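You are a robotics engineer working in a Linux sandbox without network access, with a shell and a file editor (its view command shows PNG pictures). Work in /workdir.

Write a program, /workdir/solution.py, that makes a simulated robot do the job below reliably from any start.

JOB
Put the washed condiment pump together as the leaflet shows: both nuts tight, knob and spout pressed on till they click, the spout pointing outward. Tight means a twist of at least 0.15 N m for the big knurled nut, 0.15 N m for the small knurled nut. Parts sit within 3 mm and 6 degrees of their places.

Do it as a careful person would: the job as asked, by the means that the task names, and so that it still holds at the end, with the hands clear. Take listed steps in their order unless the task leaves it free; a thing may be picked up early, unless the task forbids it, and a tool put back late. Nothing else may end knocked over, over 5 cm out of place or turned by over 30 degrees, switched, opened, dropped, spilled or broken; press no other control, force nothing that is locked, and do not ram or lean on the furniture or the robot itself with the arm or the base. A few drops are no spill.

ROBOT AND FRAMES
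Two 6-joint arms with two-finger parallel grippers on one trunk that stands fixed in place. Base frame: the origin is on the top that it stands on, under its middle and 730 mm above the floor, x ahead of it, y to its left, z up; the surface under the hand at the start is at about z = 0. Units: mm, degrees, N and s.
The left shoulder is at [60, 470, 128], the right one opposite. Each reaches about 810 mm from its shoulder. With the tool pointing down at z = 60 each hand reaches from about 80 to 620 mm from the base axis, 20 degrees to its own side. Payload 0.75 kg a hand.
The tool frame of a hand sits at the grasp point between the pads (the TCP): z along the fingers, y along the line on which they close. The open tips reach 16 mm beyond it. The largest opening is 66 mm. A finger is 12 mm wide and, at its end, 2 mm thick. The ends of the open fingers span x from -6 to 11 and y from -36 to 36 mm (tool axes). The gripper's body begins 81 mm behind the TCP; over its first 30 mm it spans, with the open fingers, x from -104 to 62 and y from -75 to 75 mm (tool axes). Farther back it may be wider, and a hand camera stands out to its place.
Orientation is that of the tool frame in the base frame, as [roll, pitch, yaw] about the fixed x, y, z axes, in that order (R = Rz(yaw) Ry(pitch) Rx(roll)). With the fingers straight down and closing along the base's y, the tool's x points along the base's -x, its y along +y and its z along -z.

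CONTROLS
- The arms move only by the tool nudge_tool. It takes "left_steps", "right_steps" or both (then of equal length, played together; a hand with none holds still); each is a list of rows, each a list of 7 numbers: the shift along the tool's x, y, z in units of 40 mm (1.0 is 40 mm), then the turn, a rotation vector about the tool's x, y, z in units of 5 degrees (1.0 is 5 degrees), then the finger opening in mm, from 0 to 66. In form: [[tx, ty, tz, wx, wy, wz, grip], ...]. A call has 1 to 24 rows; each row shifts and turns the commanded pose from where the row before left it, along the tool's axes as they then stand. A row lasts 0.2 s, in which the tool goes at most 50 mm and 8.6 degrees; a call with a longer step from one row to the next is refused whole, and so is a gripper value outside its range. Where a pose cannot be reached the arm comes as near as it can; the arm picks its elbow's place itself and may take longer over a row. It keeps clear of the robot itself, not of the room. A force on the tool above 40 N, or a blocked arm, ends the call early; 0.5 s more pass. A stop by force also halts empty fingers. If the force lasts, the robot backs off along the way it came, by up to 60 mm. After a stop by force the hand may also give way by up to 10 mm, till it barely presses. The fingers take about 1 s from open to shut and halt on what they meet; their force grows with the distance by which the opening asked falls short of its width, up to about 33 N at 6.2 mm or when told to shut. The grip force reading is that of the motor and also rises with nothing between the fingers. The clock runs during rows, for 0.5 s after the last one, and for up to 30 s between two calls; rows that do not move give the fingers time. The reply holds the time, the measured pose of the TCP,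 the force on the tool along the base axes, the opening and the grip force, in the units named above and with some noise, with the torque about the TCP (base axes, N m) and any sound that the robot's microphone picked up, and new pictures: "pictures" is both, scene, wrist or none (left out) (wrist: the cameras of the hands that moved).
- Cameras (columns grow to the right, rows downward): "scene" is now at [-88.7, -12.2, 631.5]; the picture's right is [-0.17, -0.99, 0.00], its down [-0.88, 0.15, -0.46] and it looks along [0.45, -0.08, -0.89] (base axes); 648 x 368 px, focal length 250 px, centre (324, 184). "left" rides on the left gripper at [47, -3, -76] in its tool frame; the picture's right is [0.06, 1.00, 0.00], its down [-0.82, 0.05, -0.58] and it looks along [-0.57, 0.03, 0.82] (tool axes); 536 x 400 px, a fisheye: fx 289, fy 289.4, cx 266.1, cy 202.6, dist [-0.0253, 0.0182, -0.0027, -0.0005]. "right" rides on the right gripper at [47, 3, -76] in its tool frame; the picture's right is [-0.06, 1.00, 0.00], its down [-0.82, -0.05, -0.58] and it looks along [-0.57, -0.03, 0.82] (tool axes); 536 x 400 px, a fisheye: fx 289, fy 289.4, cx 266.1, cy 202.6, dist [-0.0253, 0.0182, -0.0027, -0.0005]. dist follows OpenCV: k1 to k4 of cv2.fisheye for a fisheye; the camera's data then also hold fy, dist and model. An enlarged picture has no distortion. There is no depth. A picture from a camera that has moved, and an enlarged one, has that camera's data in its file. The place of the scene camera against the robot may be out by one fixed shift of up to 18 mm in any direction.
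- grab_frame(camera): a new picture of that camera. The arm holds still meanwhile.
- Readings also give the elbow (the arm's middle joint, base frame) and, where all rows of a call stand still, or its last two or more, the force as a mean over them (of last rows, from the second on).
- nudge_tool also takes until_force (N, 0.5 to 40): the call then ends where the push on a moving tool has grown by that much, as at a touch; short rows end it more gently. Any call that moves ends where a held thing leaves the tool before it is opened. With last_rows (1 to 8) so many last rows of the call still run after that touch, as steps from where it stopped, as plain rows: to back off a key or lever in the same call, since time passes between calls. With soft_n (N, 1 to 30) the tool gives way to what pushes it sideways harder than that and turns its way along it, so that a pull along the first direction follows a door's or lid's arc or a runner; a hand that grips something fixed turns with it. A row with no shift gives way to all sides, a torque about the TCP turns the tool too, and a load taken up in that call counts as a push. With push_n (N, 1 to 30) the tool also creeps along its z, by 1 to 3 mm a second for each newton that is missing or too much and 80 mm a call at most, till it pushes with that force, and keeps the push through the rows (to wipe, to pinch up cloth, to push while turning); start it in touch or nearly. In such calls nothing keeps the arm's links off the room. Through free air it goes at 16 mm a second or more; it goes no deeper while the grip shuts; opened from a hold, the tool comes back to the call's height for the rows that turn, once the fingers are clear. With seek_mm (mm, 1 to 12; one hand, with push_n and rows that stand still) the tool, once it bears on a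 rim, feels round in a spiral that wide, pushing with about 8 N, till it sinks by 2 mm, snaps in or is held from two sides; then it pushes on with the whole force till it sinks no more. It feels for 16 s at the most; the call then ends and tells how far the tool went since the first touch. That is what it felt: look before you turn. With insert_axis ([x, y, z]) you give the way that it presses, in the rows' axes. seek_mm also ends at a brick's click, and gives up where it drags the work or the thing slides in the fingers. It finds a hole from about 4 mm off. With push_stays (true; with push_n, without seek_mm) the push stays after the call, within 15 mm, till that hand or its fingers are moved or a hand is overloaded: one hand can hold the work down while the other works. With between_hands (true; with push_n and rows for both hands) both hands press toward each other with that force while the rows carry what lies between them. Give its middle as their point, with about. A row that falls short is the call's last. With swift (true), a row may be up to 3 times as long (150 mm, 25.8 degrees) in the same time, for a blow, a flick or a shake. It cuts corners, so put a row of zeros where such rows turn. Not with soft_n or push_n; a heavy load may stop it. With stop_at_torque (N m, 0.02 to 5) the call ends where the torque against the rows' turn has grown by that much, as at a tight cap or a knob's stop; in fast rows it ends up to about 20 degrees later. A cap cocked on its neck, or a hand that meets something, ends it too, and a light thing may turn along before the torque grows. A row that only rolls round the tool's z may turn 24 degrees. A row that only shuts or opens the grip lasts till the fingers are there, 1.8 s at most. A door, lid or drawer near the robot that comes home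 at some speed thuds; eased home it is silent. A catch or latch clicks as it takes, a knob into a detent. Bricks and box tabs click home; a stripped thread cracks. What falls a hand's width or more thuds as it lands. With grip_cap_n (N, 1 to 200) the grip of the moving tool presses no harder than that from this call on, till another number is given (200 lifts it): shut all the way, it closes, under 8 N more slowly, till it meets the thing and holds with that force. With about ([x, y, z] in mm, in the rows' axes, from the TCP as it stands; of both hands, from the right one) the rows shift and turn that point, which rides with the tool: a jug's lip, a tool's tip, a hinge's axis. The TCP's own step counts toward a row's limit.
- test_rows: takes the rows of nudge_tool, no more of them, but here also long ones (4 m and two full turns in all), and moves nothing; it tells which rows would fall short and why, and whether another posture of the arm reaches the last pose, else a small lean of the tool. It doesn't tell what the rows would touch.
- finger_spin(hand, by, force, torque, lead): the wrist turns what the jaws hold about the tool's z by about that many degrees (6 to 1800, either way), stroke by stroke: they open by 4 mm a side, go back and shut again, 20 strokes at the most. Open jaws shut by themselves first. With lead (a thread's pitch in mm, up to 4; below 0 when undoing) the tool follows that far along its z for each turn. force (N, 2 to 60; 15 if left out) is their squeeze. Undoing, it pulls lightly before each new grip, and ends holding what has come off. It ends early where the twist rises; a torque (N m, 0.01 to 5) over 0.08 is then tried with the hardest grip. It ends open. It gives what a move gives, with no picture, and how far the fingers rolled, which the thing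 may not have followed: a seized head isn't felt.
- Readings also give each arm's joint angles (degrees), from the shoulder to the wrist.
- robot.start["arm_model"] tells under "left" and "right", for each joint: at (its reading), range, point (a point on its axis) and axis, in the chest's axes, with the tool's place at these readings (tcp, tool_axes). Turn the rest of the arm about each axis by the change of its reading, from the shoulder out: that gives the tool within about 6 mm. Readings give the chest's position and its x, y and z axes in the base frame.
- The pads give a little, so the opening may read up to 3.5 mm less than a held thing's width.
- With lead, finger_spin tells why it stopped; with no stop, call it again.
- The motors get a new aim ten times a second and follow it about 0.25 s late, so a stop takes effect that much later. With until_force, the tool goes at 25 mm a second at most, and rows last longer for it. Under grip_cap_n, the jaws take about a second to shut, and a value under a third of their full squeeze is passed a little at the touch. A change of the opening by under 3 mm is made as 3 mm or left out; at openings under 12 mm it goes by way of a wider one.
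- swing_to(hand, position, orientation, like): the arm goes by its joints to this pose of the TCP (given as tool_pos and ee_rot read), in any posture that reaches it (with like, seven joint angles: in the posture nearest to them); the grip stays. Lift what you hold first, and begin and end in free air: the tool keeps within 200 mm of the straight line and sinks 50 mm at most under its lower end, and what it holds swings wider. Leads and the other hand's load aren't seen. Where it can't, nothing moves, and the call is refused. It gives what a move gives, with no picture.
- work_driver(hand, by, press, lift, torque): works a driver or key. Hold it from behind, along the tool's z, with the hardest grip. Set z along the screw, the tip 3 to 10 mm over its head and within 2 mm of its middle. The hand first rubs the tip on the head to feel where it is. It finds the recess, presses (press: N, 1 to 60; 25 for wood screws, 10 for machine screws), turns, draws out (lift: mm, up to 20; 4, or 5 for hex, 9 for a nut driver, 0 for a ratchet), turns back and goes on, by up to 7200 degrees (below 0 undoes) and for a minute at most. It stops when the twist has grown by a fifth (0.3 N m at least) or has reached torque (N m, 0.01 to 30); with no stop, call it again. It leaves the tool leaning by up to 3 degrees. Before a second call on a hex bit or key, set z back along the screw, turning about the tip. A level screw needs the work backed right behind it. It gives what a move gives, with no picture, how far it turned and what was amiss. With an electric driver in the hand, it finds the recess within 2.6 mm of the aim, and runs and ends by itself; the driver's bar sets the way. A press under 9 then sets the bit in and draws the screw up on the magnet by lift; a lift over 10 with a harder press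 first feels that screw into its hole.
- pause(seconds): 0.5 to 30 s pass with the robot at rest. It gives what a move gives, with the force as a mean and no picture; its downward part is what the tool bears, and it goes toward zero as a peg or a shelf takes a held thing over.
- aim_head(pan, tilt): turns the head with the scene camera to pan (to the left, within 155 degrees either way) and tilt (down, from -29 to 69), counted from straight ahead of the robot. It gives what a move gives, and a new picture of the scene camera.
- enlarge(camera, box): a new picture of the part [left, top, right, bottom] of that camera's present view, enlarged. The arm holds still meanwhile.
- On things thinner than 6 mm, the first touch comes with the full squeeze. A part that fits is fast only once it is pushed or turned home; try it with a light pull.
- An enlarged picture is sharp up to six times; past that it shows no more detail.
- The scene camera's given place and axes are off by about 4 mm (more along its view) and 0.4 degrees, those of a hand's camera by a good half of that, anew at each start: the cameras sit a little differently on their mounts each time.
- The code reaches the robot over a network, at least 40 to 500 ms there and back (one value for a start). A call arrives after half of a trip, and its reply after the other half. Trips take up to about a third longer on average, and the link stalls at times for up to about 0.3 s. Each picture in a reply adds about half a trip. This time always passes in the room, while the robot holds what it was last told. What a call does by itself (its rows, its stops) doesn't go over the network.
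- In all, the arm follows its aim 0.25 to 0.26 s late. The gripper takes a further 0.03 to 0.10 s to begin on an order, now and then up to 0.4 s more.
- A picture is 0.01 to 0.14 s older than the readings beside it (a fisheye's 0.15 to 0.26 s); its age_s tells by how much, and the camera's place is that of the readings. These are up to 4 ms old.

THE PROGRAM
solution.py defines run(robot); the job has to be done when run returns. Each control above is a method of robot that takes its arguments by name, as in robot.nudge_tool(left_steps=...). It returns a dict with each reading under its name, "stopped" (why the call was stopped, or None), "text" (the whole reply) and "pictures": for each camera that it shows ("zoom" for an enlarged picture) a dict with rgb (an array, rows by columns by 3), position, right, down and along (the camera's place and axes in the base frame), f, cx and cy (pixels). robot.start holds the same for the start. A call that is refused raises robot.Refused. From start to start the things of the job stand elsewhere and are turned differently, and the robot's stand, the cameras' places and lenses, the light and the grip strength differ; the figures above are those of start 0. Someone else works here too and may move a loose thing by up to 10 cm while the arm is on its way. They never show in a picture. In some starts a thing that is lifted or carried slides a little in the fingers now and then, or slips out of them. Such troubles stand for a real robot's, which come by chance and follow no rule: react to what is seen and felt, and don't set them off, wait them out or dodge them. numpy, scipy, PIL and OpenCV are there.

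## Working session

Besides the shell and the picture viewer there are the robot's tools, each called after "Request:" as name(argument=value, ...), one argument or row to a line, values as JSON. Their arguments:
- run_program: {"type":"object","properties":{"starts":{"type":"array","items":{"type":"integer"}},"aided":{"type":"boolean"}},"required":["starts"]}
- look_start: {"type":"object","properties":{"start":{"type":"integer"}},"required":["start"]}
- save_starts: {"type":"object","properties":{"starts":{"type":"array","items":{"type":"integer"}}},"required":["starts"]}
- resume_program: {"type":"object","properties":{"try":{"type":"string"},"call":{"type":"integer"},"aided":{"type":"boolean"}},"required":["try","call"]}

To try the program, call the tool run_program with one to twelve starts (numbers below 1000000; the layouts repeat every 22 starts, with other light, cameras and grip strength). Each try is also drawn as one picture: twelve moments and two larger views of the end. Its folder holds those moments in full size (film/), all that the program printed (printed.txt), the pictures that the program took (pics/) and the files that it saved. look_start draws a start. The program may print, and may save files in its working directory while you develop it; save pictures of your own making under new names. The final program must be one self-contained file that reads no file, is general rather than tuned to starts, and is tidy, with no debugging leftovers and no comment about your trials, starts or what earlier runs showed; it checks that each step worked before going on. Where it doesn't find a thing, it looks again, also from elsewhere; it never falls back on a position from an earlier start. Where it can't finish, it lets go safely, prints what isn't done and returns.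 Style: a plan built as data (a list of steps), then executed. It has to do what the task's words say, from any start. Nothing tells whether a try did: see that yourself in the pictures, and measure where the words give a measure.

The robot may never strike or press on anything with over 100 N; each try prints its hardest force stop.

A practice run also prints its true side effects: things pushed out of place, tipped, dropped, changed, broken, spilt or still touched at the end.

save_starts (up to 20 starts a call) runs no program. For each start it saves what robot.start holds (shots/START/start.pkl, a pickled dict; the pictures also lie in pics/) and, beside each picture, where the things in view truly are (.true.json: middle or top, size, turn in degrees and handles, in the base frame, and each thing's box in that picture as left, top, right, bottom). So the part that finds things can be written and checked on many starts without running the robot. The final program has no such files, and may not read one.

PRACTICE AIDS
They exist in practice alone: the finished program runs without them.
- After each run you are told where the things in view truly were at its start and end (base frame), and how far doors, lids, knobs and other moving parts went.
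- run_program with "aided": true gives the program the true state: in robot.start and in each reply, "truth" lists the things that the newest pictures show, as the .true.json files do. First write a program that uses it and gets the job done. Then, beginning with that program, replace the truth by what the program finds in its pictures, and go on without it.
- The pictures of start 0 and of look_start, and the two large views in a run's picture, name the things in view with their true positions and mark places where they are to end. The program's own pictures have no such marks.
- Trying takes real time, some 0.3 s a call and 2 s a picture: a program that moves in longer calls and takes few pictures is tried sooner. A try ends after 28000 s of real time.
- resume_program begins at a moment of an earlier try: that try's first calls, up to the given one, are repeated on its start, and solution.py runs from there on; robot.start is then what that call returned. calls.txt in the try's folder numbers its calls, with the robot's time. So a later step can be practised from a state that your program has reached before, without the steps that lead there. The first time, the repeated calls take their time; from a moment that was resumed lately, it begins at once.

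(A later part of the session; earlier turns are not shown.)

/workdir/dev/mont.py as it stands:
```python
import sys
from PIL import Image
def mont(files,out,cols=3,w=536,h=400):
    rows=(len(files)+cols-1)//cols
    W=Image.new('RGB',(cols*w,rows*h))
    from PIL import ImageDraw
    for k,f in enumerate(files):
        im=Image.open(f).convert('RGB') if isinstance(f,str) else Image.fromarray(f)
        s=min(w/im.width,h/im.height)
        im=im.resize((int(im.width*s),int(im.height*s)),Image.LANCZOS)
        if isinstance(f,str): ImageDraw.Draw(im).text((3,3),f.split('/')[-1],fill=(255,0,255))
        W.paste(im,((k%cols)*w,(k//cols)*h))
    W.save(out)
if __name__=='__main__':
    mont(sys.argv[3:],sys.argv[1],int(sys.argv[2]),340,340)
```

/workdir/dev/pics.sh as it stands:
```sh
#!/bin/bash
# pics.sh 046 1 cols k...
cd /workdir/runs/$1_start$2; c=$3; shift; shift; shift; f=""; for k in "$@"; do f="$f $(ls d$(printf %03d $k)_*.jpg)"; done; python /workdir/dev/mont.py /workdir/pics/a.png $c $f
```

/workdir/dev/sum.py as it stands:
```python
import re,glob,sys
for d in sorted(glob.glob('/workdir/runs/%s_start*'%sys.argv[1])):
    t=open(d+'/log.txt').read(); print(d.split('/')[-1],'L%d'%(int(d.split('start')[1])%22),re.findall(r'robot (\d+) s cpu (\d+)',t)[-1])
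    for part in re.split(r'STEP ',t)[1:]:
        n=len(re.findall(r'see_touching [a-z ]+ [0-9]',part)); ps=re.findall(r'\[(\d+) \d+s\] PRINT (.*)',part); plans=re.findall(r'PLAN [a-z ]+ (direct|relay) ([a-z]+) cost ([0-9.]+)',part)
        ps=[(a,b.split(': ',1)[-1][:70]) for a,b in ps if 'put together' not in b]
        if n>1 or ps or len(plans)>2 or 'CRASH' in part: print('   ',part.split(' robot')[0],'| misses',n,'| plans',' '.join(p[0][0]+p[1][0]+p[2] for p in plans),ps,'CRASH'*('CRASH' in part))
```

Request:
run_program(
  starts=[3303,3310,3314,3317,3318,3319,3313,3301,3302,3306],
)

```text
start 3303: the program ran to its end; ended at 1002 s after 536 calls; force stops 0; side effects: none; picture: runs/076_start3303/film.png
truly, at the start (base frame, mm): pump body middle [345.0, -238.0, 64.0], turned 62.0 degrees; inlet ball middle [234.0, 122.0, 10.0], turned 97.0 degrees; spring middle [98.0, -27.0, 29.0], turned -177.0 degrees; plunger middle [326.0, -116.0, 49.0], turned 99.0 degrees; cover plate middle [389.0, -429.0, 24.0], turned -88.0 degrees; portion collar middle [236.0, -259.0, 8.0], turned -60.0 degrees; portion collar middle [241.0, -537.0, 12.0], turned -176.0 degrees; big knurled nut middle [169.0, -180.0, 11.0], turned 26.0 degrees; small knurled nut middle [313.0, -382.0, 15.0], turned -32.0 degrees; plunger knob middle [199.0, -349.0, 21.0], turned -31.0 degrees; pump spout middle [363.0, 127.0, 17.0], turned 174.0 degrees; leaflet middle [558.0, 490.0, 133.0], turned -90.0 degrees; dispenser lid middle [389.0, 490.0, 18.0], turned -90.0 degrees; drying board middle [315.0, -432.0, 10.0], turned -88.0 degrees; label dispenser middle [254.0, 490.0, 35.0], turned -90.0 degrees; divider middle [284.0, 329.0, 36.0], turned -90.0 degrees
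truly, at the end (base frame, mm): pump body middle [341.0, -241.0, 64.0], turned 61.0 degrees; plunger middle [326.0, -270.0, 125.0], turned -35.0 degrees; cover plate middle [341.0, -241.0, 89.0], turned 61.0 degrees; portion collar middle [326.0, -270.0, 121.0], turned 31.0 degrees; portion collar middle [326.0, -270.0, 136.0], turned -58.0 degrees; big knurled nut middle [325.0, -270.0, 103.0], turned -3.0 degrees; small knurled nut middle [359.0, -209.0, 100.0], turned 62.0 degrees; plunger knob middle [326.0, -270.0, 177.0], turned 45.0 degrees; pump spout middle [373.0, -185.0, 135.0], turned 61.0 degrees; drying board middle [315.0, -432.0, 10.0], turned -88.0 degrees; dispenser lid middle [389.0, 490.0, 18.0], turned -90.0 degrees; label dispenser middle [254.0, 490.0, 35.0], turned -90.0 degrees; divider middle [284.0, 329.0, 36.0], turned -90.0 degrees; leaflet middle [558.0, 490.0, 133.0], turned -90.0 degrees; divider middle [284.0, 296.0, 36.0], turned -90.0 degrees; divider middle [284.0, 263.0, 36.0], turned -90.0 degrees
The pump is put together.

start 3310: the program ran to its end; ended at 996 s after 510 calls; force stops 0; side effects: none; picture: runs/076_start3310/film.png
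truly, at the start (base frame, mm): pump body middle [337.0, -157.0, 64.0], turned 119.0 degrees; inlet ball middle [445.0, 25.0, 18.0], turned -23.0 degrees; outlet ball middle [260.0, 152.0, 7.0], turned -19.0 degrees; spring middle [177.0, 22.0, 29.0], turned -121.0 degrees; plunger middle [569.0, 108.0, 49.0], turned -55.0 degrees; cover plate middle [423.0, -385.0, 24.0], turned -89.0 degrees; portion collar middle [355.0, -490.0, 12.0], turned 120.0 degrees; portion collar middle [526.0, -412.0, 8.0], turned -63.0 degrees; big knurled nut middle [209.0, -137.0, 11.0], turned 145.0 degrees; small knurled nut middle [338.0, -404.0, 15.0], turned -24.0 degrees; plunger knob middle [169.0, -311.0, 13.0], turned -174.0 degrees; pump spout middle [501.0, 156.0, 11.0], turned 118.0 degrees; divider middle [334.0, 380.0, 36.0], turned -90.0 degrees; dispenser lid middle [439.0, 540.0, 18.0], turned -90.0 degrees; divider middle [334.0, 347.0, 36.0], turned -90.0 degrees; leaflet middle [607.0, 540.0, 133.0], turned -90.0 degrees
truly, at the end (base frame, mm): pump body middle [337.0, -158.0, 64.0], turned 119.0 degrees; plunger middle [352.0, -187.0, 125.0], turned -146.0 degrees; cover plate middle [336.0, -158.0, 89.0], turned 119.0 degrees; portion collar middle [352.0, -187.0, 136.0], turned -120.0 degrees; portion collar middle [352.0, -187.0, 121.0], turned -151.0 degrees; big knurled nut middle [352.0, -187.0, 103.0], turned -157.0 degrees; small knurled nut middle [319.0, -126.0, 100.0], turned 113.0 degrees; plunger knob middle [352.0, -187.0, 177.0], turned -101.0 degrees; pump spout middle [306.0, -102.0, 135.0], turned 119.0 degrees; divider middle [334.0, 380.0, 36.0], turned -90.0 degrees; label dispenser middle [304.0, 540.0, 35.0], turned -90.0 degrees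; divider middle [334.0, 347.0, 36.0], turned -90.0 degrees; drying board middle [349.0, -386.0, 10.0], turned -89.0 degrees; dispenser lid middle [439.0, 540.0, 18.0], turned -90.0 degrees; divider middle [334.0, 314.0, 36.0], turned -90.0 degrees; divider middle [334.0, 281.0, 36.0], turned -90.0 degrees
The pump is put together.

start 3314: the program ran to its end; ended at 1039 s after 517 calls; force stops 0; side effects: none; picture: runs/076_start3314/film.png
truly, at the start (base frame, mm): pump body middle [352.0, -171.0, 64.0], turned -74.0 degrees; inlet ball middle [109.0, -83.0, 10.0], turned -116.0 degrees; outlet ball middle [439.0, -102.0, 7.0], turned 166.0 degrees; spring middle [483.0, -42.0, 14.0], turned 90.0 degrees; plunger middle [489.0, 135.0, 49.0], turned 158.0 degrees; cover plate middle [425.0, -376.0, 24.0], turned -91.0 degrees; portion collar middle [222.0, -230.0, 8.0], turned 27.0 degrees; portion collar middle [196.0, -114.0, 8.0], turned -66.0 degrees; big knurled nut middle [450.0, -175.0, 11.0], turned 77.0 degrees; small knurled nut middle [200.0, -398.0, 7.0], turned -147.0 degrees; plunger knob middle [240.0, -498.0, 13.0], turned 178.0 degrees; pump spout middle [321.0, -29.0, 21.0], turned 117.0 degrees; divider middle [334.0, 380.0, 36.0], turned -90.0 degrees; divider middle [334.0, 347.0, 36.0], turned -90.0 degrees; dispenser lid middle [439.0, 540.0, 18.0], turned -90.0 degrees; drying board middle [351.0, -374.0, 10.0], turned -91.0 degrees
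truly, at the end (base frame, mm): pump body middle [351.0, -172.0, 64.0], turned -74.0 degrees; outlet ball middle [360.0, -208.0, 124.0], turned 137.0 degrees; spring middle [341.0, -140.0, 47.0], turned -56.0 degrees; plunger middle [342.0, -140.0, 125.0], turned 54.0 degrees; cover plate middle [351.0, -172.0, 89.0], turned -74.0 degrees; portion collar middle [342.0, -140.0, 136.0], turned -167.0 degrees; portion collar middle [342.0, -140.0, 121.0], turned 70.0 degrees; big knurled nut middle [342.0, -140.0, 103.0], turned -85.0 degrees; small knurled nut middle [361.0, -207.0, 100.0], turned -97.0 degrees; plunger knob middle [342.0, -140.0, 177.0], turned -16.0 degrees; pump spout middle [368.0, -233.0, 135.0], turned -74.0 degrees; divider middle [334.0, 380.0, 36.0], turned -90.0 degrees; label dispenser middle [304.0, 540.0, 35.0], turned -90.0 degrees; divider middle [334.0, 347.0, 36.0], turned -90.0 degrees; dispenser lid middle [439.0, 540.0, 18.0], turned -90.0 degrees; divider middle [334.0, 314.0, 36.0], turned -90.0 degrees
lay the cover plate on: the right arm was stopped in row 7 (right hand): the held thing left the tool; the commanded pose is now the measured one
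The pump is put together.

start 3317: the program ran to its end; ended at 837 s after 478 calls; force stops 0; side effects: none; picture: runs/076_start3317/film.png
truly, at the start (base frame, mm): pump body middle [420.0, -192.0, 64.0], turned 145.0 degrees; inlet ball middle [348.0, -27.0, 18.0], turned 134.0 degrees; outlet ball middle [349.0, 21.0, 15.0], turned 106.0 degrees; spring middle [330.0, 88.0, 37.0], turned -37.0 degrees; plunger middle [350.0, -79.0, 49.0], turned 48.0 degrees; cover plate middle [401.0, -383.0, 24.0], turned -93.0 degrees; portion collar middle [248.0, -431.0, 16.0], turned -30.0 degrees; portion collar middle [246.0, -226.0, 8.0], turned -164.0 degrees; big knurled nut middle [264.0, -99.0, 11.0], turned -7.0 degrees; small knurled nut middle [351.0, -507.0, 7.0], turned -172.0 degrees; plunger knob middle [287.0, -296.0, 21.0], turned -48.0 degrees; pump spout middle [152.0, -48.0, 11.0], turned 149.0 degrees; divider middle [334.0, 379.0, 36.0], turned -90.0 degrees; dispenser lid middle [439.0, 540.0, 18.0], turned -90.0 degrees; divider middle [334.0, 346.0, 36.0], turned -90.0 degrees; label dispenser middle [304.0, 540.0, 35.0], turned -90.0 degrees
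truly, at the end (base frame, mm): pump body middle [419.0, -193.0, 64.0], turned 145.0 degrees; spring middle [445.0, -212.0, 47.0], turned -61.0 degrees; cover plate middle [419.0, -192.0, 89.0], turned 145.0 degrees; portion collar middle [446.0, -212.0, 136.0], turned -140.0 degrees; portion collar middle [446.0, -212.0, 121.0], turned 146.0 degrees; big knurled nut middle [446.0, -212.0, 103.0], turned 79.0 degrees; small knurled nut middle [388.0, -172.0, 100.0], turned -159.0 degrees; plunger knob middle [446.0, -211.0, 177.0], turned -67.0 degrees; pump spout middle [366.0, -157.0, 135.0], turned 145.0 degrees; divider middle [334.0, 379.0, 36.0], turned -90.0 degrees; label dispenser middle [304.0, 540.0, 35.0], turned -90.0 degrees; divider middle [334.0, 346.0, 36.0], turned -90.0 degrees; dispenser lid middle [439.0, 540.0, 18.0], turned -90.0 degrees; divider middle [334.0, 313.0, 36.0], turned -90.0 degrees; drying board middle [327.0, -379.0, 10.0], turned -93.0 degrees; divider middle [334.0, 280.0, 36.0], turned -90.0 degrees
The pump is put together.

start 3318: the program ran to its end; ended at 1162 s after 554 calls; force stops 0; side effects: none; picture: runs/076_start3318/film.png
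truly, at the start (base frame, mm): pump body middle [344.0, -170.0, 64.0], turned -90.0 degrees; inlet ball middle [242.0, -163.0, 10.0], turned 170.0 degrees; outlet ball middle [373.0, -58.0, 7.0], turned -153.0 degrees; spring middle [428.0, 194.0, 14.0], turned 2.0 degrees; plunger middle [584.0, 150.0, 11.0], turned -88.0 degrees; cover plate middle [448.0, -390.0, 24.0], turned -89.0 degrees; portion collar middle [253.0, -294.0, 12.0], turned -32.0 degrees; portion collar middle [199.0, -143.0, 8.0], turned -179.0 degrees; big knurled nut middle [152.0, -321.0, 11.0], turned -18.0 degrees; small knurled nut middle [308.0, -334.0, 15.0], turned 31.0 degrees; plunger knob middle [313.0, -414.0, 21.0], turned 53.0 degrees; pump spout middle [458.0, -108.0, 17.0], turned 146.0 degrees; divider middle [334.0, 380.0, 36.0], turned -90.0 degrees; divider middle [334.0, 347.0, 36.0], turned -90.0 degrees; dispenser lid middle [439.0, 540.0, 18.0], turned -90.0 degrees; drying board middle [374.0, -391.0, 10.0], turned -89.0 degrees
truly, at the end (base frame, mm): pump body middle [343.0, -171.0, 64.0], turned -90.0 degrees; outlet ball middle [343.0, -208.0, 124.0], turned 13.0 degrees; plunger middle [343.0, -138.0, 125.0], turned 51.0 degrees; cover plate middle [343.0, -170.0, 89.0], turned -90.0 degrees; portion collar middle [344.0, -138.0, 136.0], turned -120.0 degrees; portion collar middle [343.0, -138.0, 121.0], turned 82.0 degrees; big knurled nut middle [343.0, -138.0, 103.0], turned 120.0 degrees; small knurled nut middle [343.0, -208.0, 100.0], turned -10.0 degrees; plunger knob middle [343.0, -138.0, 177.0], turned -157.0 degrees; pump spout middle [343.0, -235.0, 135.0], turned -90.0 degrees; divider middle [334.0, 380.0, 36.0], turned -90.0 degrees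; label dispenser middle [304.0, 540.0, 35.0], turned -90.0 degrees; divider middle [334.0, 347.0, 36.0], turned -90.0 degrees; drying board middle [374.0, -391.0, 10.0], turned -89.0 degrees; divider middle [334.0, 314.0, 36.0], turned -90.0 degrees; dispenser lid middle [439.0, 540.0, 18.0], turned -90.0 degrees
The pump is put together.

start 3319: the program ran to its end; ended at 1178 s after 551 calls; force stops 0; side effects: none; picture: runs/076_start3319/film.png
truly, at the start (base frame, mm): pump body middle [338.0, -192.0, 64.0], turned -88.0 degrees; inlet ball middle [364.0, -21.0, 18.0], turned 71.0 degrees; outlet ball middle [410.0, -132.0, 7.0], turned 92.0 degrees; spring middle [442.0, 66.0, 37.0], turned -131.0 degrees; plunger middle [213.0, -89.0, 49.0], turned 124.0 degrees; cover plate middle [418.0, -385.0, 24.0], turned -90.0 degrees; portion collar middle [215.0, -151.0, 8.0], turned 116.0 degrees; portion collar middle [410.0, -199.0, 8.0], turned 57.0 degrees; big knurled nut middle [136.0, -198.0, 11.0], turned -175.0 degrees; small knurled nut middle [424.0, -500.0, 7.0], turned -46.0 degrees; plunger knob middle [251.0, -225.0, 13.0], turned 96.0 degrees; pump spout middle [258.0, 86.0, 18.0], turned 144.0 degrees; divider middle [334.0, 379.0, 36.0], turned -90.0 degrees; dispenser lid middle [439.0, 540.0, 18.0], turned -90.0 degrees; drying board middle [344.0, -385.0, 10.0], turned -90.0 degrees; divider middle [334.0, 346.0, 36.0], turned -90.0 degrees
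truly, at the end (base frame, mm): pump body middle [336.0, -193.0, 64.0], turned -87.0 degrees; inlet ball middle [335.0, -160.0, 28.0], turned 13.0 degrees; outlet ball middle [338.0, -230.0, 124.0], turned -72.0 degrees; spring middle [334.0, -159.0, 47.0], turned 130.0 degrees; plunger middle [334.0, -160.0, 125.0], turned -129.0 degrees; cover plate middle [336.0, -192.0, 89.0], turned -87.0 degrees; portion collar middle [334.0, -160.0, 121.0], turned -58.0 degrees; portion collar middle [334.0, -160.0, 136.0], turned -44.0 degrees; big knurled nut middle [334.0, -160.0, 103.0], turned 159.0 degrees; small knurled nut middle [338.0, -230.0, 100.0], turned -159.0 degrees; plunger knob middle [334.0, -160.0, 177.0], turned -171.0 degrees; pump spout middle [339.0, -257.0, 135.0], turned -87.0 degrees; divider middle [334.0, 379.0, 36.0], turned -90.0 degrees; label dispenser middle [304.0, 540.0, 35.0], turned -90.0 degrees; divider middle [334.0, 346.0, 36.0], turned -90.0 degrees; divider middle [334.0, 313.0, 36.0], turned -90.0 degrees
put the spring into the barrel: the spring is not where it was
put the spring into the barrel: the spring is not where it was
The pump is put together.

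start 3313: the program ran to its end; ended at 1276 s after 576 calls; force stops 0; side effects: none; picture: runs/076_start3313/film.png
truly, at the start (base frame, mm): pump body middle [319.0, -139.0, 64.0], turned 148.0 degrees; inlet ball middle [481.0, 119.0, 10.0], turned -115.0 degrees; outlet ball middle [440.0, 196.0, 7.0], turned -51.0 degrees; spring middle [193.0, -12.0, 14.0], turned 89.0 degrees; plunger middle [447.0, -107.0, 49.0], turned 18.0 degrees; cover plate middle [418.0, -385.0, 24.0], turned -90.0 degrees; portion collar middle [453.0, -243.0, 8.0], turned -144.0 degrees; portion collar middle [245.0, -488.0, 12.0], turned 9.0 degrees; big knurled nut middle [156.0, -327.0, 11.0], turned -52.0 degrees; small knurled nut middle [177.0, -244.0, 7.0], turned 147.0 degrees; plunger knob middle [255.0, -368.0, 21.0], turned 86.0 degrees; pump spout middle [174.0, 95.0, 17.0], turned -160.0 degrees; divider middle [334.0, 379.0, 36.0], turned -90.0 degrees; dispenser lid middle [439.0, 540.0, 18.0], turned -90.0 degrees; drying board middle [344.0, -385.0, 10.0], turned -90.0 degrees; divider middle [334.0, 346.0, 36.0], turned -90.0 degrees
truly, at the end (base frame, mm): pump body middle [317.0, -141.0, 64.0], turned 148.0 degrees; outlet ball middle [287.0, -121.0, 124.0], turned -149.0 degrees; plunger middle [345.0, -158.0, 125.0], turned 13.0 degrees; cover plate middle [318.0, -140.0, 89.0], turned 148.0 degrees; portion collar middle [345.0, -158.0, 121.0], turned 36.0 degrees; portion collar middle [345.0, -158.0, 136.0], turned 178.0 degrees; big knurled nut middle [345.0, -158.0, 103.0], turned 53.0 degrees; small knurled nut middle [286.0, -121.0, 100.0], turned 180.0 degrees; plunger knob middle [345.0, -158.0, 177.0], turned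 -141.0 degrees; pump spout middle [263.0, -106.0, 135.0], turned 148.0 degrees; divider middle [334.0, 379.0, 36.0], turned -90.0 degrees; label dispenser middle [304.0, 540.0, 35.0], turned -90.0 degrees; divider middle [334.0, 346.0, 36.0], turned -90.0 degrees; dispenser lid middle [439.0, 540.0, 18.0], turned -90.0 degrees; drying board middle [344.0, -385.0, 10.0], turned -90.0 degrees; divider middle [334.0, 313.0, 36.0], turned -90.0 degrees
The pump is put together.

start 3301: the program ran to its end; ended at 1009 s after 571 calls; force stops 0; side effects: none; picture: runs/076_start3301/film.png
truly, at the start (base frame, mm): pump body middle [254.0, -155.0, 64.0], turned -93.0 degrees; inlet ball middle [49.0, -101.0, 10.0], turned -164.0 degrees; outlet ball middle [309.0, -61.0, 7.0], turned -172.0 degrees; spring middle [258.0, -260.0, 29.0], turned -168.0 degrees; plunger middle [202.0, -26.0, 57.0], turned -40.0 degrees; cover plate middle [390.0, -392.0, 24.0], turned -91.0 degrees; portion collar middle [389.0, -261.0, 8.0], turned -141.0 degrees; portion collar middle [328.0, -221.0, 8.0], turned 82.0 degrees; big knurled nut middle [215.0, -498.0, 16.0], turned 178.0 degrees; small knurled nut middle [125.0, -242.0, 7.0], turned 138.0 degrees; plunger knob middle [361.0, -165.0, 13.0], turned -177.0 degrees; pump spout middle [460.0, 120.0, 17.0], turned 157.0 degrees; dispenser lid middle [389.0, 540.0, 18.0], turned -90.0 degrees; leaflet middle [558.0, 540.0, 133.0], turned -90.0 degrees; divider middle [284.0, 379.0, 36.0], turned -90.0 degrees; drying board middle [316.0, -391.0, 10.0], turned -91.0 degrees
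truly, at the end (base frame, mm): pump body middle [253.0, -158.0, 64.0], turned -94.0 degrees; plunger middle [256.0, -124.0, 125.0], turned -137.0 degrees; cover plate middle [254.0, -157.0, 89.0], turned -94.0 degrees; portion collar middle [256.0, -125.0, 121.0], turned -55.0 degrees; portion collar middle [256.0, -125.0, 136.0], turned 17.0 degrees; big knurled nut middle [256.0, -125.0, 103.0], turned -5.0 degrees; small knurled nut middle [250.0, -194.0, 100.0], turned 2.0 degrees; plunger knob middle [256.0, -124.0, 177.0], turned -77.0 degrees; pump spout middle [248.0, -221.0, 135.0], turned -95.0 degrees; divider middle [284.0, 379.0, 36.0], turned -90.0 degrees; dispenser lid middle [389.0, 540.0, 18.0], turned -90.0 degrees; divider middle [284.0, 346.0, 36.0], turned -90.0 degrees; label dispenser middle [254.0, 540.0, 35.0], turned -90.0 degrees; drying board middle [316.0, -391.0, 10.0], turned -91.0 degrees; divider middle [284.0, 313.0, 36.0], turned -90.0 degrees; leaflet middle [558.0, 540.0, 133.0], turned -90.0 degrees
The pump is put together.

start 3302: the program ran to its end; ended at 987 s after 543 calls; force stops 0; side effects: none; picture: runs/076_start3302/film.png
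truly, at the start (base frame, mm): pump body middle [366.0, -186.0, 64.0], turned -77.0 degrees; inlet ball middle [336.0, -35.0, 18.0], turned 162.0 degrees; outlet ball middle [483.0, -164.0, 7.0], turned -165.0 degrees; spring middle [82.0, -18.0, 29.0], turned -61.0 degrees; plunger middle [415.0, -142.0, 11.0], turned 33.0 degrees; cover plate middle [429.0, -390.0, 24.0], turned -88.0 degrees; portion collar middle [181.0, -170.0, 8.0], turned -103.0 degrees; portion collar middle [282.0, -195.0, 8.0], turned -121.0 degrees; big knurled nut middle [468.0, -236.0, 11.0], turned 14.0 degrees; small knurled nut middle [152.0, -372.0, 7.0], turned -37.0 degrees; plunger knob middle [209.0, -313.0, 19.0], turned -88.0 degrees; pump spout middle [214.0, -9.0, 13.0], turned -114.0 degrees; divider middle [334.0, 379.0, 36.0], turned -90.0 degrees; dispenser lid middle [439.0, 540.0, 18.0], turned -90.0 degrees; divider middle [334.0, 346.0, 36.0], turned -90.0 degrees; drying board middle [355.0, -393.0, 10.0], turned -88.0 degrees
truly, at the end (base frame, mm): pump body middle [366.0, -186.0, 64.0], turned -78.0 degrees; inlet ball middle [359.0, -153.0, 28.0], turned 130.0 degrees; outlet ball middle [373.0, -222.0, 124.0], turned -137.0 degrees; plunger middle [358.0, -154.0, 125.0], turned -7.0 degrees; cover plate middle [366.0, -186.0, 89.0], turned -78.0 degrees; portion collar middle [358.0, -154.0, 136.0], turned 120.0 degrees; portion collar middle [358.0, -154.0, 121.0], turned -63.0 degrees; big knurled nut middle [358.0, -154.0, 103.0], turned -91.0 degrees; small knurled nut middle [374.0, -222.0, 100.0], turned -53.0 degrees; plunger knob middle [358.0, -154.0, 177.0], turned 34.0 degrees; pump spout middle [379.0, -248.0, 135.0], turned -78.0 degrees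; divider middle [334.0, 379.0, 36.0], turned -90.0 degrees; label dispenser middle [304.0, 540.0, 35.0], turned -90.0 degrees; divider middle [334.0, 346.0, 36.0], turned -90.0 degrees; divider middle [334.0, 313.0, 36.0], turned -90.0 degrees; dispenser lid middle [439.0, 540.0, 18.0], turned -90.0 degrees
lay the cover plate on: the right arm was stopped in row 5 (right hand): the held thing left the tool; the commanded pose is now the measured one
The pump is put together.

start 3306: the program ran to its end; ended at 992 s after 414 calls; force stops 1, the hardest at 47 N; side effects: none; picture: runs/076_start3306/film.png
truly, at the start (base frame, mm): pump body middle [297.0, -144.0, 64.0], turned -32.0 degrees; inlet ball middle [476.0, 141.0, 10.0], turned 178.0 degrees; outlet ball middle [176.0, 45.0, 7.0], turned 77.0 degrees; spring middle [413.0, 199.0, 29.0], turned 106.0 degrees; plunger middle [264.0, 141.0, 49.0], turned -150.0 degrees; cover plate middle [438.0, -405.0, 24.0], turned -92.0 degrees; portion collar middle [312.0, -261.0, 8.0], turned -109.0 degrees; portion collar middle [224.0, -257.0, 8.0], turned 37.0 degrees; big knurled nut middle [124.0, -161.0, 11.0], turned -44.0 degrees; small knurled nut middle [461.0, -161.0, 7.0], turned 41.0 degrees; plunger knob middle [473.0, -243.0, 13.0], turned -2.0 degrees; pump spout middle [156.0, -35.0, 17.0], turned -74.0 degrees; peg board middle [344.0, 35.0, 16.0], turned -90.0 degrees; divider middle [334.0, 215.0, 36.0], turned -90.0 degrees; divider middle [334.0, 248.0, 36.0], turned -90.0 degrees; divider middle [334.0, 281.0, 36.0], turned -90.0 degrees
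truly, at the end (base frame, mm): pump body middle [297.0, -144.0, 64.0], turned -32.0 degrees; plunger middle [269.0, -126.0, 125.0], turned -63.0 degrees; cover plate middle [298.0, -143.0, 89.0], turned -32.0 degrees; portion collar middle [312.0, -261.0, 8.0], turned -109.0 degrees; portion collar middle [224.0, -257.0, 8.0], turned 37.0 degrees; big knurled nut middle [124.0, -161.0, 11.0], turned -44.0 degrees; small knurled nut middle [415.0, -184.0, 17.0], turned -73.0 degrees; plunger knob middle [473.0, -243.0, 13.0], turned -2.0 degrees; pump spout middle [156.0, -35.0, 17.0], turned -74.0 degrees; divider middle [324.0, 385.0, 36.0], turned -88.0 degrees; divider middle [325.0, 352.0, 36.0], turned -88.0 degrees; label dispenser middle [304.0, 540.0, 35.0], turned -90.0 degrees; divider middle [326.0, 319.0, 36.0], turned -88.0 degrees; drying board middle [364.0, -403.0, 10.0], turned -92.0 degrees; dispenser lid middle [439.0, 540.0, 18.0], turned -90.0 degrees; divider middle [327.0, 286.0, 36.0], turned -88.0 degrees
put the small nut on the riser: the right arm was stopped in row 7 (right hand): the held thing left the tool; the commanded pose is now the measured one
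put the small nut on the riser: the small nut is not where it was
put the small nut on the riser: the fingers did not close on the small nut
put the small nut on the riser: there is little room to take hold of the small nut
put the small nut on the riser: there is little room to take hold of the small nut
put the small nut on the riser: there is little room to take hold of the small nut
put the small nut on the riser: there is little room to take hold of the small nut
put the small nut on the riser: the fingers did not close on the small nut
put the small nut on the riser: the small nut is not where it was
put the small nut on the riser: the right arm was stopped in row 7 (right hand): the force on the tool passed its limit at 47 N (the readings are from after the stop); the commanded pose is now the measured one
Gave up: 10 tries have failed. Not done: put the small nut on the riser; tighten the small nut; put the big nut on the barrel; tighten the big nut; put the outlet ball into the riser; put the spout on the riser; point the spout outward; press the spout on; put the first collar on the rod; put the second collar on the rod; put the knob on the rod; press the knob on; take the hands away
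```

```bash
cd /workdir; python dev/sum.py 076; awk '/STEP 5 /,0' runs/076_start3306/log.txt | grep -vE "TEXT (test_rows every|grab_frame)|inch miss|glide miss" | cut -c1-230 | head -120
```

```text
076_start3301 L1 ('1001', '274')
076_start3302 L2 ('983', '247')
    4 lay the cover plate on | misses 0 | plans dr1.7 dr3.1 [('143', 'the right arm was stopped in row 5 (right hand): the held thing left t')] 
076_start3303 L3 ('995', '251')
076_start3306 L6 ('412', '92')
    5 put the small nut on the riser | misses 0 | plans dr1.3 rr23.6 rl23.3 rl12.5 rl23.5 rl25.6 rl27.3 rl22.2 rr20.8 rr24.7 rr23.9 [('207', 'the right arm was stopped in row 7 (right hand): the held thing left t'), ('239', 'the small nut is not where it was'), ('283', 'the fingers did not close on the small nut'), ('296', 'there is little room to take hold of the small nut'), ('307', 'there is little room to take hold of the small nut'), ('313', 'there is little room to take hold of the small nut'), ('319', 'there is little room to take hold of the small nut'), ('335', 'the fingers did not close on the small nut'), ('369', 'the small nut is not where it was'), ('406', 'the right arm was stopped in row 7 (right hand): the force on the tool'), ('414', '10 tries have failed. Not done: put the small nut on the riser; tighte')] 
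076_start3310 L10 ('990', '291')
076_start3313 L13 ('1268', '335')
    10 put the spout on the riser | misses 0 | plans rr28.5 rr27.2 dr9.5 [] 
076_start3314 L14 ('1034', '315')
    4 lay the cover plate on | misses 0 | plans dr1.7 dr3.1 [('126', 'the right arm was stopped in row 7 (right hand): the held thing left t')] 
    10 put the spout on the riser | misses 0 | plans rr26.1 dr19.2 dr18.1 [] 
076_start3317 L17 ('833', '190')
    5 put the small nut on the riser | misses 2 | plans dr2.2 [] 
076_start3318 L18 ('1153', '292')
076_start3319 L19 ('1172', '271')
    2 put the spring into the barrel | misses 0 | plans dr3.4 dr3.4 dr4.9 [('70', 'the spring is not where it was'), ('97', 'the spring is not where it was')] 
    5 put the small nut on the riser | misses 2 | plans dr2.0 [] 
[195 574s] STEP 5 put the small nut on the riser robot 412 s cpu 92 MB 347
[195 582s] PLAN small nut direct right cost 1.3 open 49 tilt 10.0 [  35.   38.   74.    8.   69. -103.] [ 50.   6. 104.  -1.  59.  -8.] [ 460. -161.    7.] [ 328. -163.  101.]
[196 586s] go right [  34.   35.   68.    7.   78. -102.] miss [ 0.02 -0.17 -0.54 -0.09  0.39 -0.05] lag [-0.03 -0.99 -0.38  0.09 -0.17 -0.12]
[197 588s]   cal 0.80 574 [ 0.94  0.11 -1.09  0.16  0.18  0.11] 
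[198 589s]   close_look small nut 0.76 [-0.8  -0.11  0.16  0.08  0.03  0.  ] d066_close_look_small_nut.jpg
[200 594s]   cal 0.77 559 [ 0.03  0.2  -0.53  0.04  0.14  0.06] 
[201 595s]   close_look small nut 0.71 [ 0.11 -0.14  0.13 -0.12 -0.01  0.  ] d067_close_look_small_nut.jpg
[204 598s]     grip 0 31.7 33.4
[206 601s]   see_load small nut 0.77 [-0.28 -0.28  0.21  0.13  0.09 -0.  ] d068_see_load_small_nut.jpg
[207 613s] STOPPED nudge_tool stopped in row 7 (right hand): the held thing left the tool; the commanded pose is now the measured one
[207 613s] TEXT nudge_tool stopped in row 7 (right hand): the held thing left the tool; the commanded pose is now the measured one
[207 613s] SETBACK in move the right arm was stopped in row 7 (right hand): the held thing left the tool; the commanded pose is now the measured one
[207 613s] PRINT put the small nut on the riser: the right arm was stopped in row 7 (right hand): the held thing left the tool; the commanded pose is now the measured one
[208 614s]     grip 44.0 43.6 0.1
[208 614s] WITHDRAWN left None
[209 614s] WITHDRAWN right None
[210 615s] SWING right [ -2.45  -1.51 -13.48  -1.29   1.46   0.  ] [-0.89 -0.78 -0.04]
[211 617s] go right [ 33.  17.  75.   1.  85. -56.] miss [ 0.47 -1.12  2.13  0.01 -0.18  0.01] lag [-0.06 -1.21 -0.36  0.18  0.01 -0.08]
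[212 618s]   cal 0.71 651 [-0.38 -0.95 -0.57  0.18 -0.04  0.07] 
[212 619s] FIND ['small nut'] 0.5 1s ->  d069_find.jpg
[213 622s] go right [ -1. -17.  96.  -3.  99.   0.] miss [-2.42  1.07  2.59  0.21 -0.86 -0.08] lag [-0.07 -0.85 -0.49  0.08  0.12 -0.14]
[223 635s] FIND ['small nut'] 0.5 2s ->  d070_find.jpg
[224 638s] go right [37. -1. 99. -4. 76.  8.] miss [-0.32 -1.42 -1.08 -0.27  0.19 -0.01] lag [-0.03 -0.85 -0.56  0.12  0.07 -0.11]
[225 640s]   cal 0.67 885 [-0.4   0.15 -0.43 -0.03 -0.18  0.02] 
[225 641s] FIND ['small nut'] 0.5 0s ->  d071_find.jpg
[226 642s] go right [ 59. -13. 107.  -3.  83.  -0.] miss [-0.92  0.18  2.84  0.46 -0.07 -0.09] lag [-0.06 -0.7  -0.49  0.05  0.02 -0.16]
[227 644s]   cal 0.75 1161 [-0.55  0.11 -0.29  0.01 -0.12  0.11] 
[227 645s] FIND ['small nut'] 0.5 1s ->  d072_find.jpg
[228 647s] go right [ 50.   9.  92.   2.  58. -11.] miss [-1.45 -1.46 -0.98 -0.28  0.16  0.19] lag [-0.06 -0.64 -0.62  0.05 -0.04 -0.09]
[229 649s]   cal 0.72 779 [-0.53 -0.43  0.03 -0.   -0.03 -0.09] 
[229 650s] FIND ['small nut'] 0.5 0s ->  d073_find.jpg
[230 652s] go right [ 66.   5.  90.   4.  68. -24.] miss [ 2.9   0.07  0.69  0.01 -0.16 -0.05] lag [ 0.06 -0.71 -0.48  0.08 -0.09  0.01]
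[231 654s]   cal 0.80 613 [-0.82  0.32  0.52 -0.1  -0.06 -0.09] 
[231 654s] FIND ['small nut'] 0.5 1s ->  d074_find.jpg
[232 658s] go right [  9.  -1.  94.  -2.  83. -21.] miss [ 0.15  0.63 -1.96 -0.13  0.18  0.17] lag [ 0.   -0.79 -0.54  0.12 -0.04  0.01]
[233 660s]   cal 0.85 548 [-0.36 -0.49 -0.2   0.14 -0.   -0.05] 
[233 662s] FIND ['small nut'] 0.5 1s ->  d075_find.jpg
[234 665s] go right [ 18. -39. 126.  -2.  89. -11.] miss [-0.39 -0.08  2.36  0.19 -0.9   0.11] lag [-0.05 -0.5  -0.52  0.16  0.02  0.01]
[235 667s]   cal 0.87 478 [ 0.12  0.62  0.14 -0.01  0.06 -0.04] 
[235 670s] FIND ['small nut'] 0.5 1s -> small nut [ 615. -376.   18.] tilt 78 a0.64 d076_find.jpg
[235 686s] PLAN small nut relay right cost 23.6 open 49 tilt 130.0 [  -6.   45.   75.   57.   66. -129.] [111.  -1. 148. -48.  58. 145.] [ 615. -376.   18.] [ 113. -270.   16.]
[237 699s] go right [ -11.   43.   76.   54.   71. -128.] miss [-0.61  0.74 -9.74 -0.07  0.65  0.19] lag [-0.09 -0.9  -0.48  0.21  0.11  0.13]
[238 701s]   cal 0.30 419 [ 3.79 -0.02  0.73 -0.06 -0.05  0.13] d077_cal.jpg
[238 701s] FIND ['small nut'] 0.5 0s ->  d078_find.jpg
[239 703s]   close_look small nut 0.05 [-0.61  0.21 -0.56 -0.92  0.01 -0.01] d079_close_look_small_nut.jpg
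[239 704s] FIND ['small nut'] 0.3 0s ->  d080_find.jpg
[239 704s] PRINT put the small nut on the riser: the small nut is not where it was
[240 705s]     grip 44.0 43.6 0.0
[240 705s] WITHDRAWN left None
[241 706s]     grip 49 49.0 0.0
[241 706s] WITHDRAWN right None
[242 707s] go right [-10.  20.  77.  29.  73. -76.] miss [-0.54  0.7  -3.33  0.18  0.68 -0.21] lag [-0.12 -1.01 -0.53  0.22  0.07 -0.02]
[243 709s]   cal 0.68 480 [ 3.6  -1.74  1.24 -0.    0.08  0.34] 
[243 710s] FIND ['small nut'] 0.5 1s ->  d081_find.jpg
[244 712s] go right [ -1. -17.  95.  -3. 100.   0.] miss [-0.69  0.29  4.56  0.1  -0.75  0.05] lag [-0.11 -0.84 -0.34  0.17 -0.   -0.  ]
[254 723s] FIND ['small nut'] 0.5 2s ->  d082_find.jpg
[255 727s] go right [37. -1. 98. -3. 77.  8.] miss [ 0.19  0.12 -0.78 -0.21  0.28  0.13] lag [-0.1  -0.95 -0.25  0.17 -0.11  0.06]
[256 728s]   cal 0.66 890 [-0.09 -0.04 -0.34  0.04 -0.12  0.02] 
[256 729s] FIND ['small nut'] 0.5 1s ->  d083_find.jpg
[257 731s] go right [ 59. -13. 107.  -3.  82.  -0.] miss [ 0.65  0.38  1.85  0.6  -0.05 -0.06] lag [-0.   -0.85 -0.21  0.05 -0.04  0.14]
[258 732s]   cal 0.75 1157 [-0.41  0.12 -0.15 -0.01 -0.13  0.06] 
[258 733s] FIND ['small nut'] 0.5 1s -> small nut [289. 228.  18.] tilt 72 a0.67 d084_find.jpg
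[258 741s] PLAN small nut relay left cost 23.3 open 49 tilt 90.0 [-56.   3. 131.  22.  38. -74.] [-81.  15. 110.  -3.  54. -36.] [289. 228.  18.] [115.  95.  16.]
[259 747s] go right [ -1. -17.  96.  -3.  99.  -0.] miss [-2.87 -0.65  1.73  0.17 -0.48 -0.04] lag [ 0.12 -0.55 -0.35 -0.02 -0.01  0.23]
[260 751s] go left [-58.  -5. 128.  18.  49. -71.] miss [ 2.21 -1.48 -0.72 -0.1   0.09  0.24] lag [-0.06 -0.79 -0.38  0.16  0.1   0.13]
[261 753s]   cal 0.55 350 [-0.02 -0.01 -0.05  0.15 -0.01  0.03] 
[261 753s] FIND ['small nut'] 0.5 0s ->  d085_find.jpg
[262 755s]   close_look small nut 0.21 [-1.    1.61 -1.94 -1.1  -8.72  0.64] d086_close_look_small_nut.jpg
[262 756s] FIND ['small nut'] 0.3 0s -> small nut [435. 200.  17.] tilt 96 a0.40 d087_find.jpg
[263 758s]   close_look small nut 0.59 [ 2.54  0.99  2.07 -0.13  0.06  0.22] d088_close_look_small_nut.jpg
[263 764s] PLAN small nut relay left cost 12.5 open 49 tilt 50.0 [-49.  41.  74.  28.  85.  26.] [-62.  38.  89. -37.  91. 143.] [438. 201.  19.] [120.  90.   0.]
[265 773s] go left [-52.  41.  64.  27.  95.  29.] miss [ 0.4  -1.2   0.04 -0.07  0.36 -0.19] lag [-0.07 -0.9  -0.14  0.24 -0.01 -0.07]
[266 775s]   cal 0.39 235 [ 0.29 -0.19 -0.34  0.06  0.05 -0.02] d089_cal.jpg
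[266 776s] FIND ['small nut'] 0.5 1s -> small nut [373. 216.  17.] tilt 94 a0.66 d090_find.jpg
[267 778s]   close_look small nut 0.56 [ 0.38 -0.24  0.39  0.17  0.03  0.59] d091_close_look_small_nut.jpg
[267 779s] FIND ['small nut'] 0.3 1s -> small nut [373. 216.  17.] tilt 94 a0.66 d092_find.jpg
[268 782s]   close_look small nut 0.66 [-0.03 -0.36 -0.5   0.09  3.29  0.27] d093_close_look_small_nut.jpg
[268 790s] PLAN small nut relay left cost 23.5 open 41 tilt -100.0 [-39.  33.  83.  -2.  86. -40.] [-84.  12. 116.   7.  44. 134.] [373. 216.  16.] [115.  95.  16.]
[269 797s] go left [-39.  34.  72.  -2.  97. -40.] miss [ 0.9  -0.66 -3.33  0.33  0.42 -0.11] lag [-0.07 -1.23  0.11  0.23 -0.15 -0.11]
[270 798s]   cal 0.43 205 [-0.23 -0.41  0.03  0.06 -0.    0.04] d094_cal.jpg
[270 799s] FIND ['small nut'] 0.5 1s ->  d095_find.jpg
[271 801s]   close_look small nut 0.45 [ -2.47   1.54   1.48  -0.06 -11.4    0.28] d096_close_look_small_nut.jpg
[271 802s] FIND ['small nut'] 0.3 1s ->  d097_find.jpg
[271 814s] PLAN small nut relay left cost 25.6 open 41 tilt -110.0 [-38.  33.  84.  -2.  84. -43.] [-89.   8. 124.  22.  35. 117.] [370. 217.  16.] [115.  95.  17.]
[272 819s] go left [-38.  34.  73.  -2.  95. -43.] miss [ 1.12 -0.26 -4.13  0.3   0.19  0.17] lag [-0.08 -1.51  0.24  0.21 -0.13 -0.05]
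[273 820s]   cal 0.74 218 [-0.71 -0.66  0.08  0.06 -0.07  0.22] 
[274 821s]   close_look small nut 0.45 [ 0.    0.25 -0.11 -0.    0.75  0.01] d098_close_look_small_nut.jpg
[274 822s] FIND ['small nut'] 0.3 0s ->  d099_find.jpg
[276 825s]   cal 0.43 123 [ 2.14 -0.55  0.51  0.    0.04  0.01] d100_cal.jpg
[277 827s]   close_look small nut 0.47 [-0.58  0.25  0.72  0.15 -6.41 -0.65] d101_close_look_small_nut.jpg
[282 834s]     grip 0 2.2 32.9
[283 836s]     grip 41 41.0 0.1
[283 836s] PRINT put the small nut on the riser: the fingers did not close on the small nut
[284 837s]     grip 41.0 41.0 0.0
[285 838s] WITHDRAWN left None
[286 839s]     grip 66.0 65.9 0.1
[286 839s] WITHDRAWN right None
[287 842s] go left [  3. -17.  95.  -2. 100.   2.] miss [-2.52 -0.69  2.02  0.14 -0.65  0.47] lag [-0.07 -0.94 -0.07  0.17 -0.08  0.21]
[289 847s] go right [69. 44. 39. -8. 66. 11.] miss [-1.86  1.76 -9.08 -0.79  0.41 -0.1 ] lag [ 0.02 -0.95 -0.19  0.01 -0.14  0.09]
[290 848s]   cal 0.79 346 [ 0.69  0.38 -0.25 -0.16  0.11 -0.13] 
[290 850s] FIND ['small nut'] 0.5 1s -> small nut [295. 214.  17.] tilt 86 a0.67 d102_find.jpg
[290 863s] NO PLAN small nut 0.0
[292 871s] go right [ -1. -17.  96.  -3.  99.   0.] miss [-1.7   1.6   0.06  0.08 -0.39 -0.13] lag [-0.08 -0.72 -0.39 -0.02 -0.01 -0.08]
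[293 873s] go left [-49.  18.  91.   1.  91.  10.] miss [ 0.42 -0.84 -0.51  0.19  0.29 -0.18] lag [-0.07 -1.1   0.11  0.19 -0.22  0.13]
[294 875s]   cal 0.66 408 [ 0.29 -0.25  0.03  0.04 -0.01 -0.07] 
[295 876s]   close_look small nut 0.65 [ 1.75  4.66  0.12 -0.07  4.82  3.21] d103_close_look_small_nut.jpg
[295 877s] FIND ['small nut'] 0.3 1s -> small nut [296. 219.  17.] tilt 92 a0.62 d104_find.jpg
[296 879s]   close_look small nut 0.40 [ 0.34 -0.09  0.18  0.23 -0.85  3.48] d105_close_look_small_nut.jpg
[296 879s] PRINT put the small nut on the riser: there is little room to take hold of the small nut
[297 880s]     grip 66.0 65.9 0.0
[297 880s] WITHDRAWN left None
[298 881s]     grip 66.0 65.9 0.1
[298 881s] WITHDRAWN right None
[298 903s] PLAN small nut relay left cost 27.3 open 49 tilt 140.0 [ -73.   10.  138.   72.   49. -138.] [-102.   11.  138.   90.   40. -139.] [296. 219.  16.] [115.  95.  16.]
[300 912s] go left [ -82.    2.  138.   61.   56. -131.] miss [ 0.01 -1.15  0.45 -0.39  0.32  0.15] lag [-0.13 -1.05  0.2   0.31 -0.12  0.07]
[301 914s]   cal 0.57 622 [ 0.83 -1.38 -2.47 -0.18 -0.37  0.28] 
[301 917s] FIND ['small nut'] 0.5 1s ->  d106_find.jpg
[302 919s]   close_look small nut 0.22 [-2.39  0.84  0.9   0.14 -2.49 -0.26] d107_close_look_small_nut.jpg
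[302 921s] FIND ['small nut'] 0.3 1s -> small nut [325. 224.  17.] tilt 89 a0.51 d108_find.jpg
[303 923s]   close_look small nut 0.65 [ 1.38  0.55 -0.2  -0.63 -0.04  0.34] d109_close_look_small_nut.jpg
```

View /workdir/runs/076_start3306/film.png

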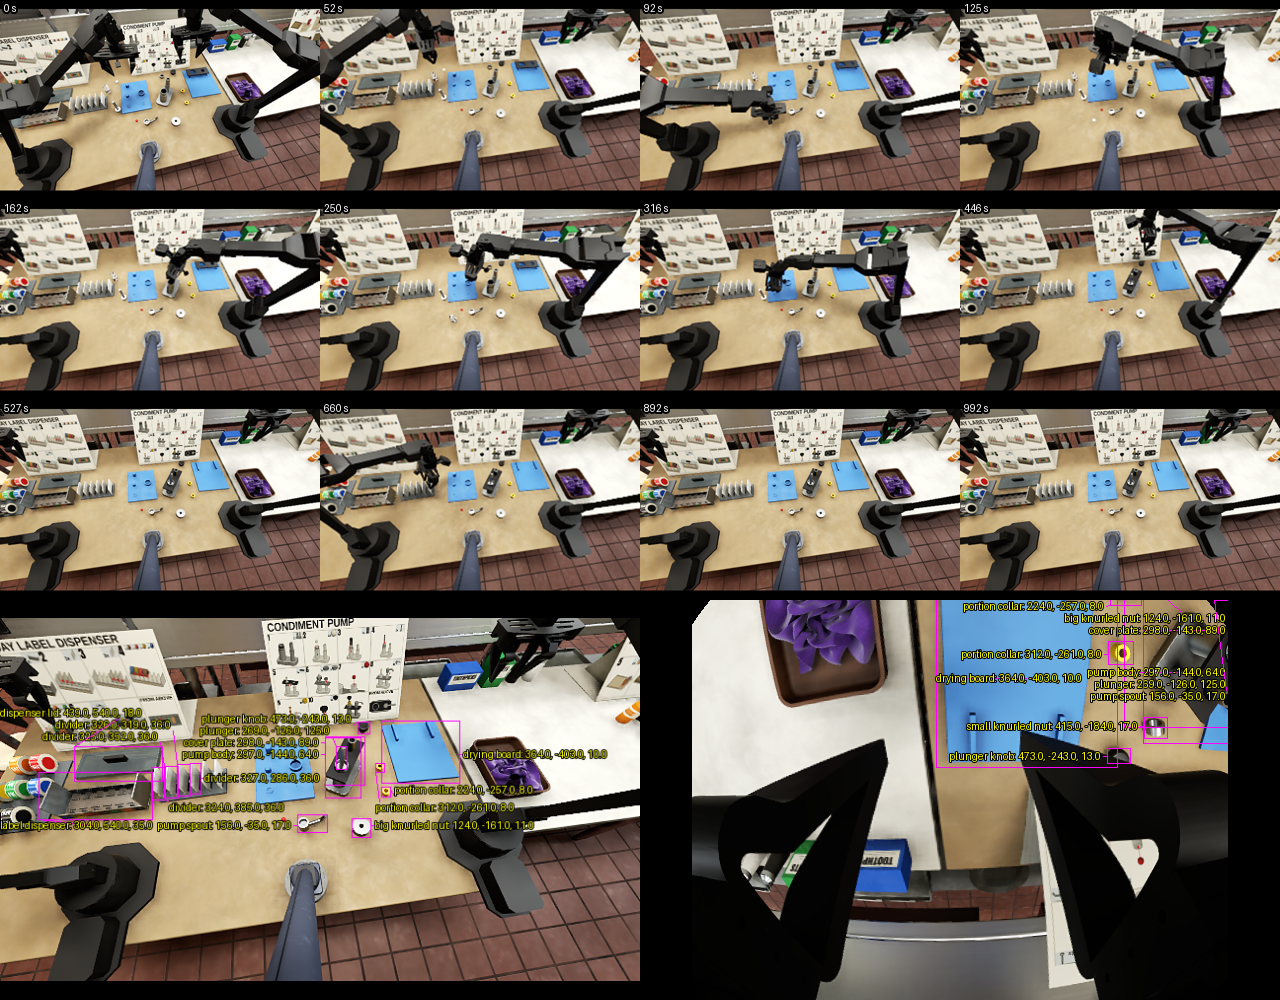

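```bash
cd /workdir; dev/pics.sh 076 3306 3 69 71 72 73 76 84; cat src/60_bench.py; ls runs/076_start3306/d0{69,70,71,72,73,74,76,84}*
```

```text
# ---------------------------------------------------------------------------
# What is on the bench, and how much room it leaves to a hand.
# ---------------------------------------------------------------------------

BOARD_TOP, RAIL_TOP = 8.0, 20.0


class Bench:
    """things: all that has been found, by name. fitted: the parts that are in the pump.
    doubted: things that are no longer where they were last seen. clutter: points that stand for
    whatever else is on the table."""

    def __init__(self):
        self.things = {}
        self.fitted = ["body"]
        self.doubted = set()
        self.clutter = np.zeros((0, 3))

    @property
    def pump(self):
        return [self.things[name] for name in self.fitted if name in self.things]

    def others(self, *names):
        return [thing for name, thing in self.things.items() if name not in names]

    def lost(self, names):
        return [name for name in names if name in self.doubted or name not in self.things]

    def in_pump(self, place):
        """The pose of a part that sits at this place in the body's frame."""
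        return self.things["body"].T @ frame(place)

    def kind(self, name):
        """What to look for under a name: the body comes with all that is in it."""
        if name != "body" or len(self.pump) < 2:
            return KINDS[name]
        back = inverse(self.things[name].T)
        return KINDS[name]._replace(thing=Thing(name, [thing.moved(back) for thing in self.pump]))

    def without(self, names):
        other = copy.copy(self)
        other.things = {thing.name: thing for thing in self.others(*names, *self.fitted * ("body" in names))}
        return other

    def put(self, thing):
        """Notes where a thing has been found."""
        if thing.name == "body" and self.pump:
            self.move_pump(thing.T @ inverse(self.things["body"].T))
        else:
            self.things[thing.name] = thing
        self.doubted.discard(thing.name)

    def move_pump(self, move):
        for thing in self.pump:
            self.things[thing.name] = thing.moved(move)

    def floor(self, points, margin=0.0, rails=False):
        """The height of the table or of a board under points."""
        height = np.zeros(points.shape[:-1])
        for board in (self.things[name] for name in BOARDS if name in self.things):
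            for slab in board.shapes if rails else board.shapes[:1]:
                if isinstance(slab, Slab):
                    height[slab.covers(apply(inverse(board.T), points), margin)] = slab.high
        return height

    def uneven(self, point, radius):
        """Whether a board's edge runs near a point."""
        return bool(np.ptp(self.floor(point + circle(radius, 10)[0] * radius)))

    def collides(self, thing):
        """Whether a thing would reach well into another."""
        rivals = self.others(*BOARDS) if thing.name in PARTS else self.others()
        pairs = [pair for other in rivals for pair in itertools.permutations((thing, other))]
        return any(a.contains(b.beads()).mean() > 0.08 for a, b in pairs)

    def beads(self, *but):
        """Points on all that rises above the floor."""
        clouds = [self.clutter] + [thing.beads() for thing in (POLE, FOOT, ARM_BASE)]
        for thing in self.others(*but):
            cloud = thing.beads()
            clouds.append(cloud[cloud[:, 2] > BOARD_TOP + 1] if thing.name in BOARDS else cloud)
        return np.concatenate(clouds)


def distance_to(hull, points):
    return (points @ hull.normals.T - hull.offsets).max(1).min(initial=100.0)


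def hand_room(T, opening, beads):
    """How far the points lie from the fingers and from the rest of the hand, beyond what each needs."""
    points = apply(inverse(T), beads)
    points = points[(np.abs(points - (-20, 0, -95)) < (130, 115, 150)).all(1)]
    points[:, 1] = np.abs(points[:, 1])
    behind = points[points[:, 2] < -40]
    return min(distance_to(jaws(opening).shapes[0], points) - 2, *(distance_to(part, behind) - 7 for part in HAND))


def floor_room(T, opening, bench):
    """The same for the floor, and for many poses at once."""
    rooms = []
    for shapes, need in ((jaws(opening).shapes, 1.5), (HAND, 7)):
        corners = np.concatenate([shape.corners for shape in shapes])
        points = corners @ np.swapaxes(T[..., :3, :3], -1, -2) + T[..., None, :3, 3]
        rooms.append((points[..., 2] - bench.floor(points, 1.5)).min(-1) - need)
    return np.minimum(*rooms)


def forearm_room(arm, q, tree):
    elbow, wrist = arm.chain.skeleton(q + arm.errors[:6])[0][[2, 4]]
    return tree.query(np.linspace(elbow, wrist, 10))[0].min() - 45
runs/076_start3306/d069.pkl
runs/076_start3306/d069_find.jpg
runs/076_start3306/d070.pkl
runs/076_start3306/d070_find.jpg
runs/076_start3306/d071.pkl
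runs/076_start3306/d071_find.jpg
runs/076_start3306/d072.pkl
runs/076_start3306/d072_find.jpg
runs/076_start3306/d073.pkl
runs/076_start3306/d073_find.jpg
runs/076_start3306/d074.pkl
runs/076_start3306/d074_find.jpg
runs/076_start3306/d076_find.jpg
runs/076_start3306/d084_find.jpg
```

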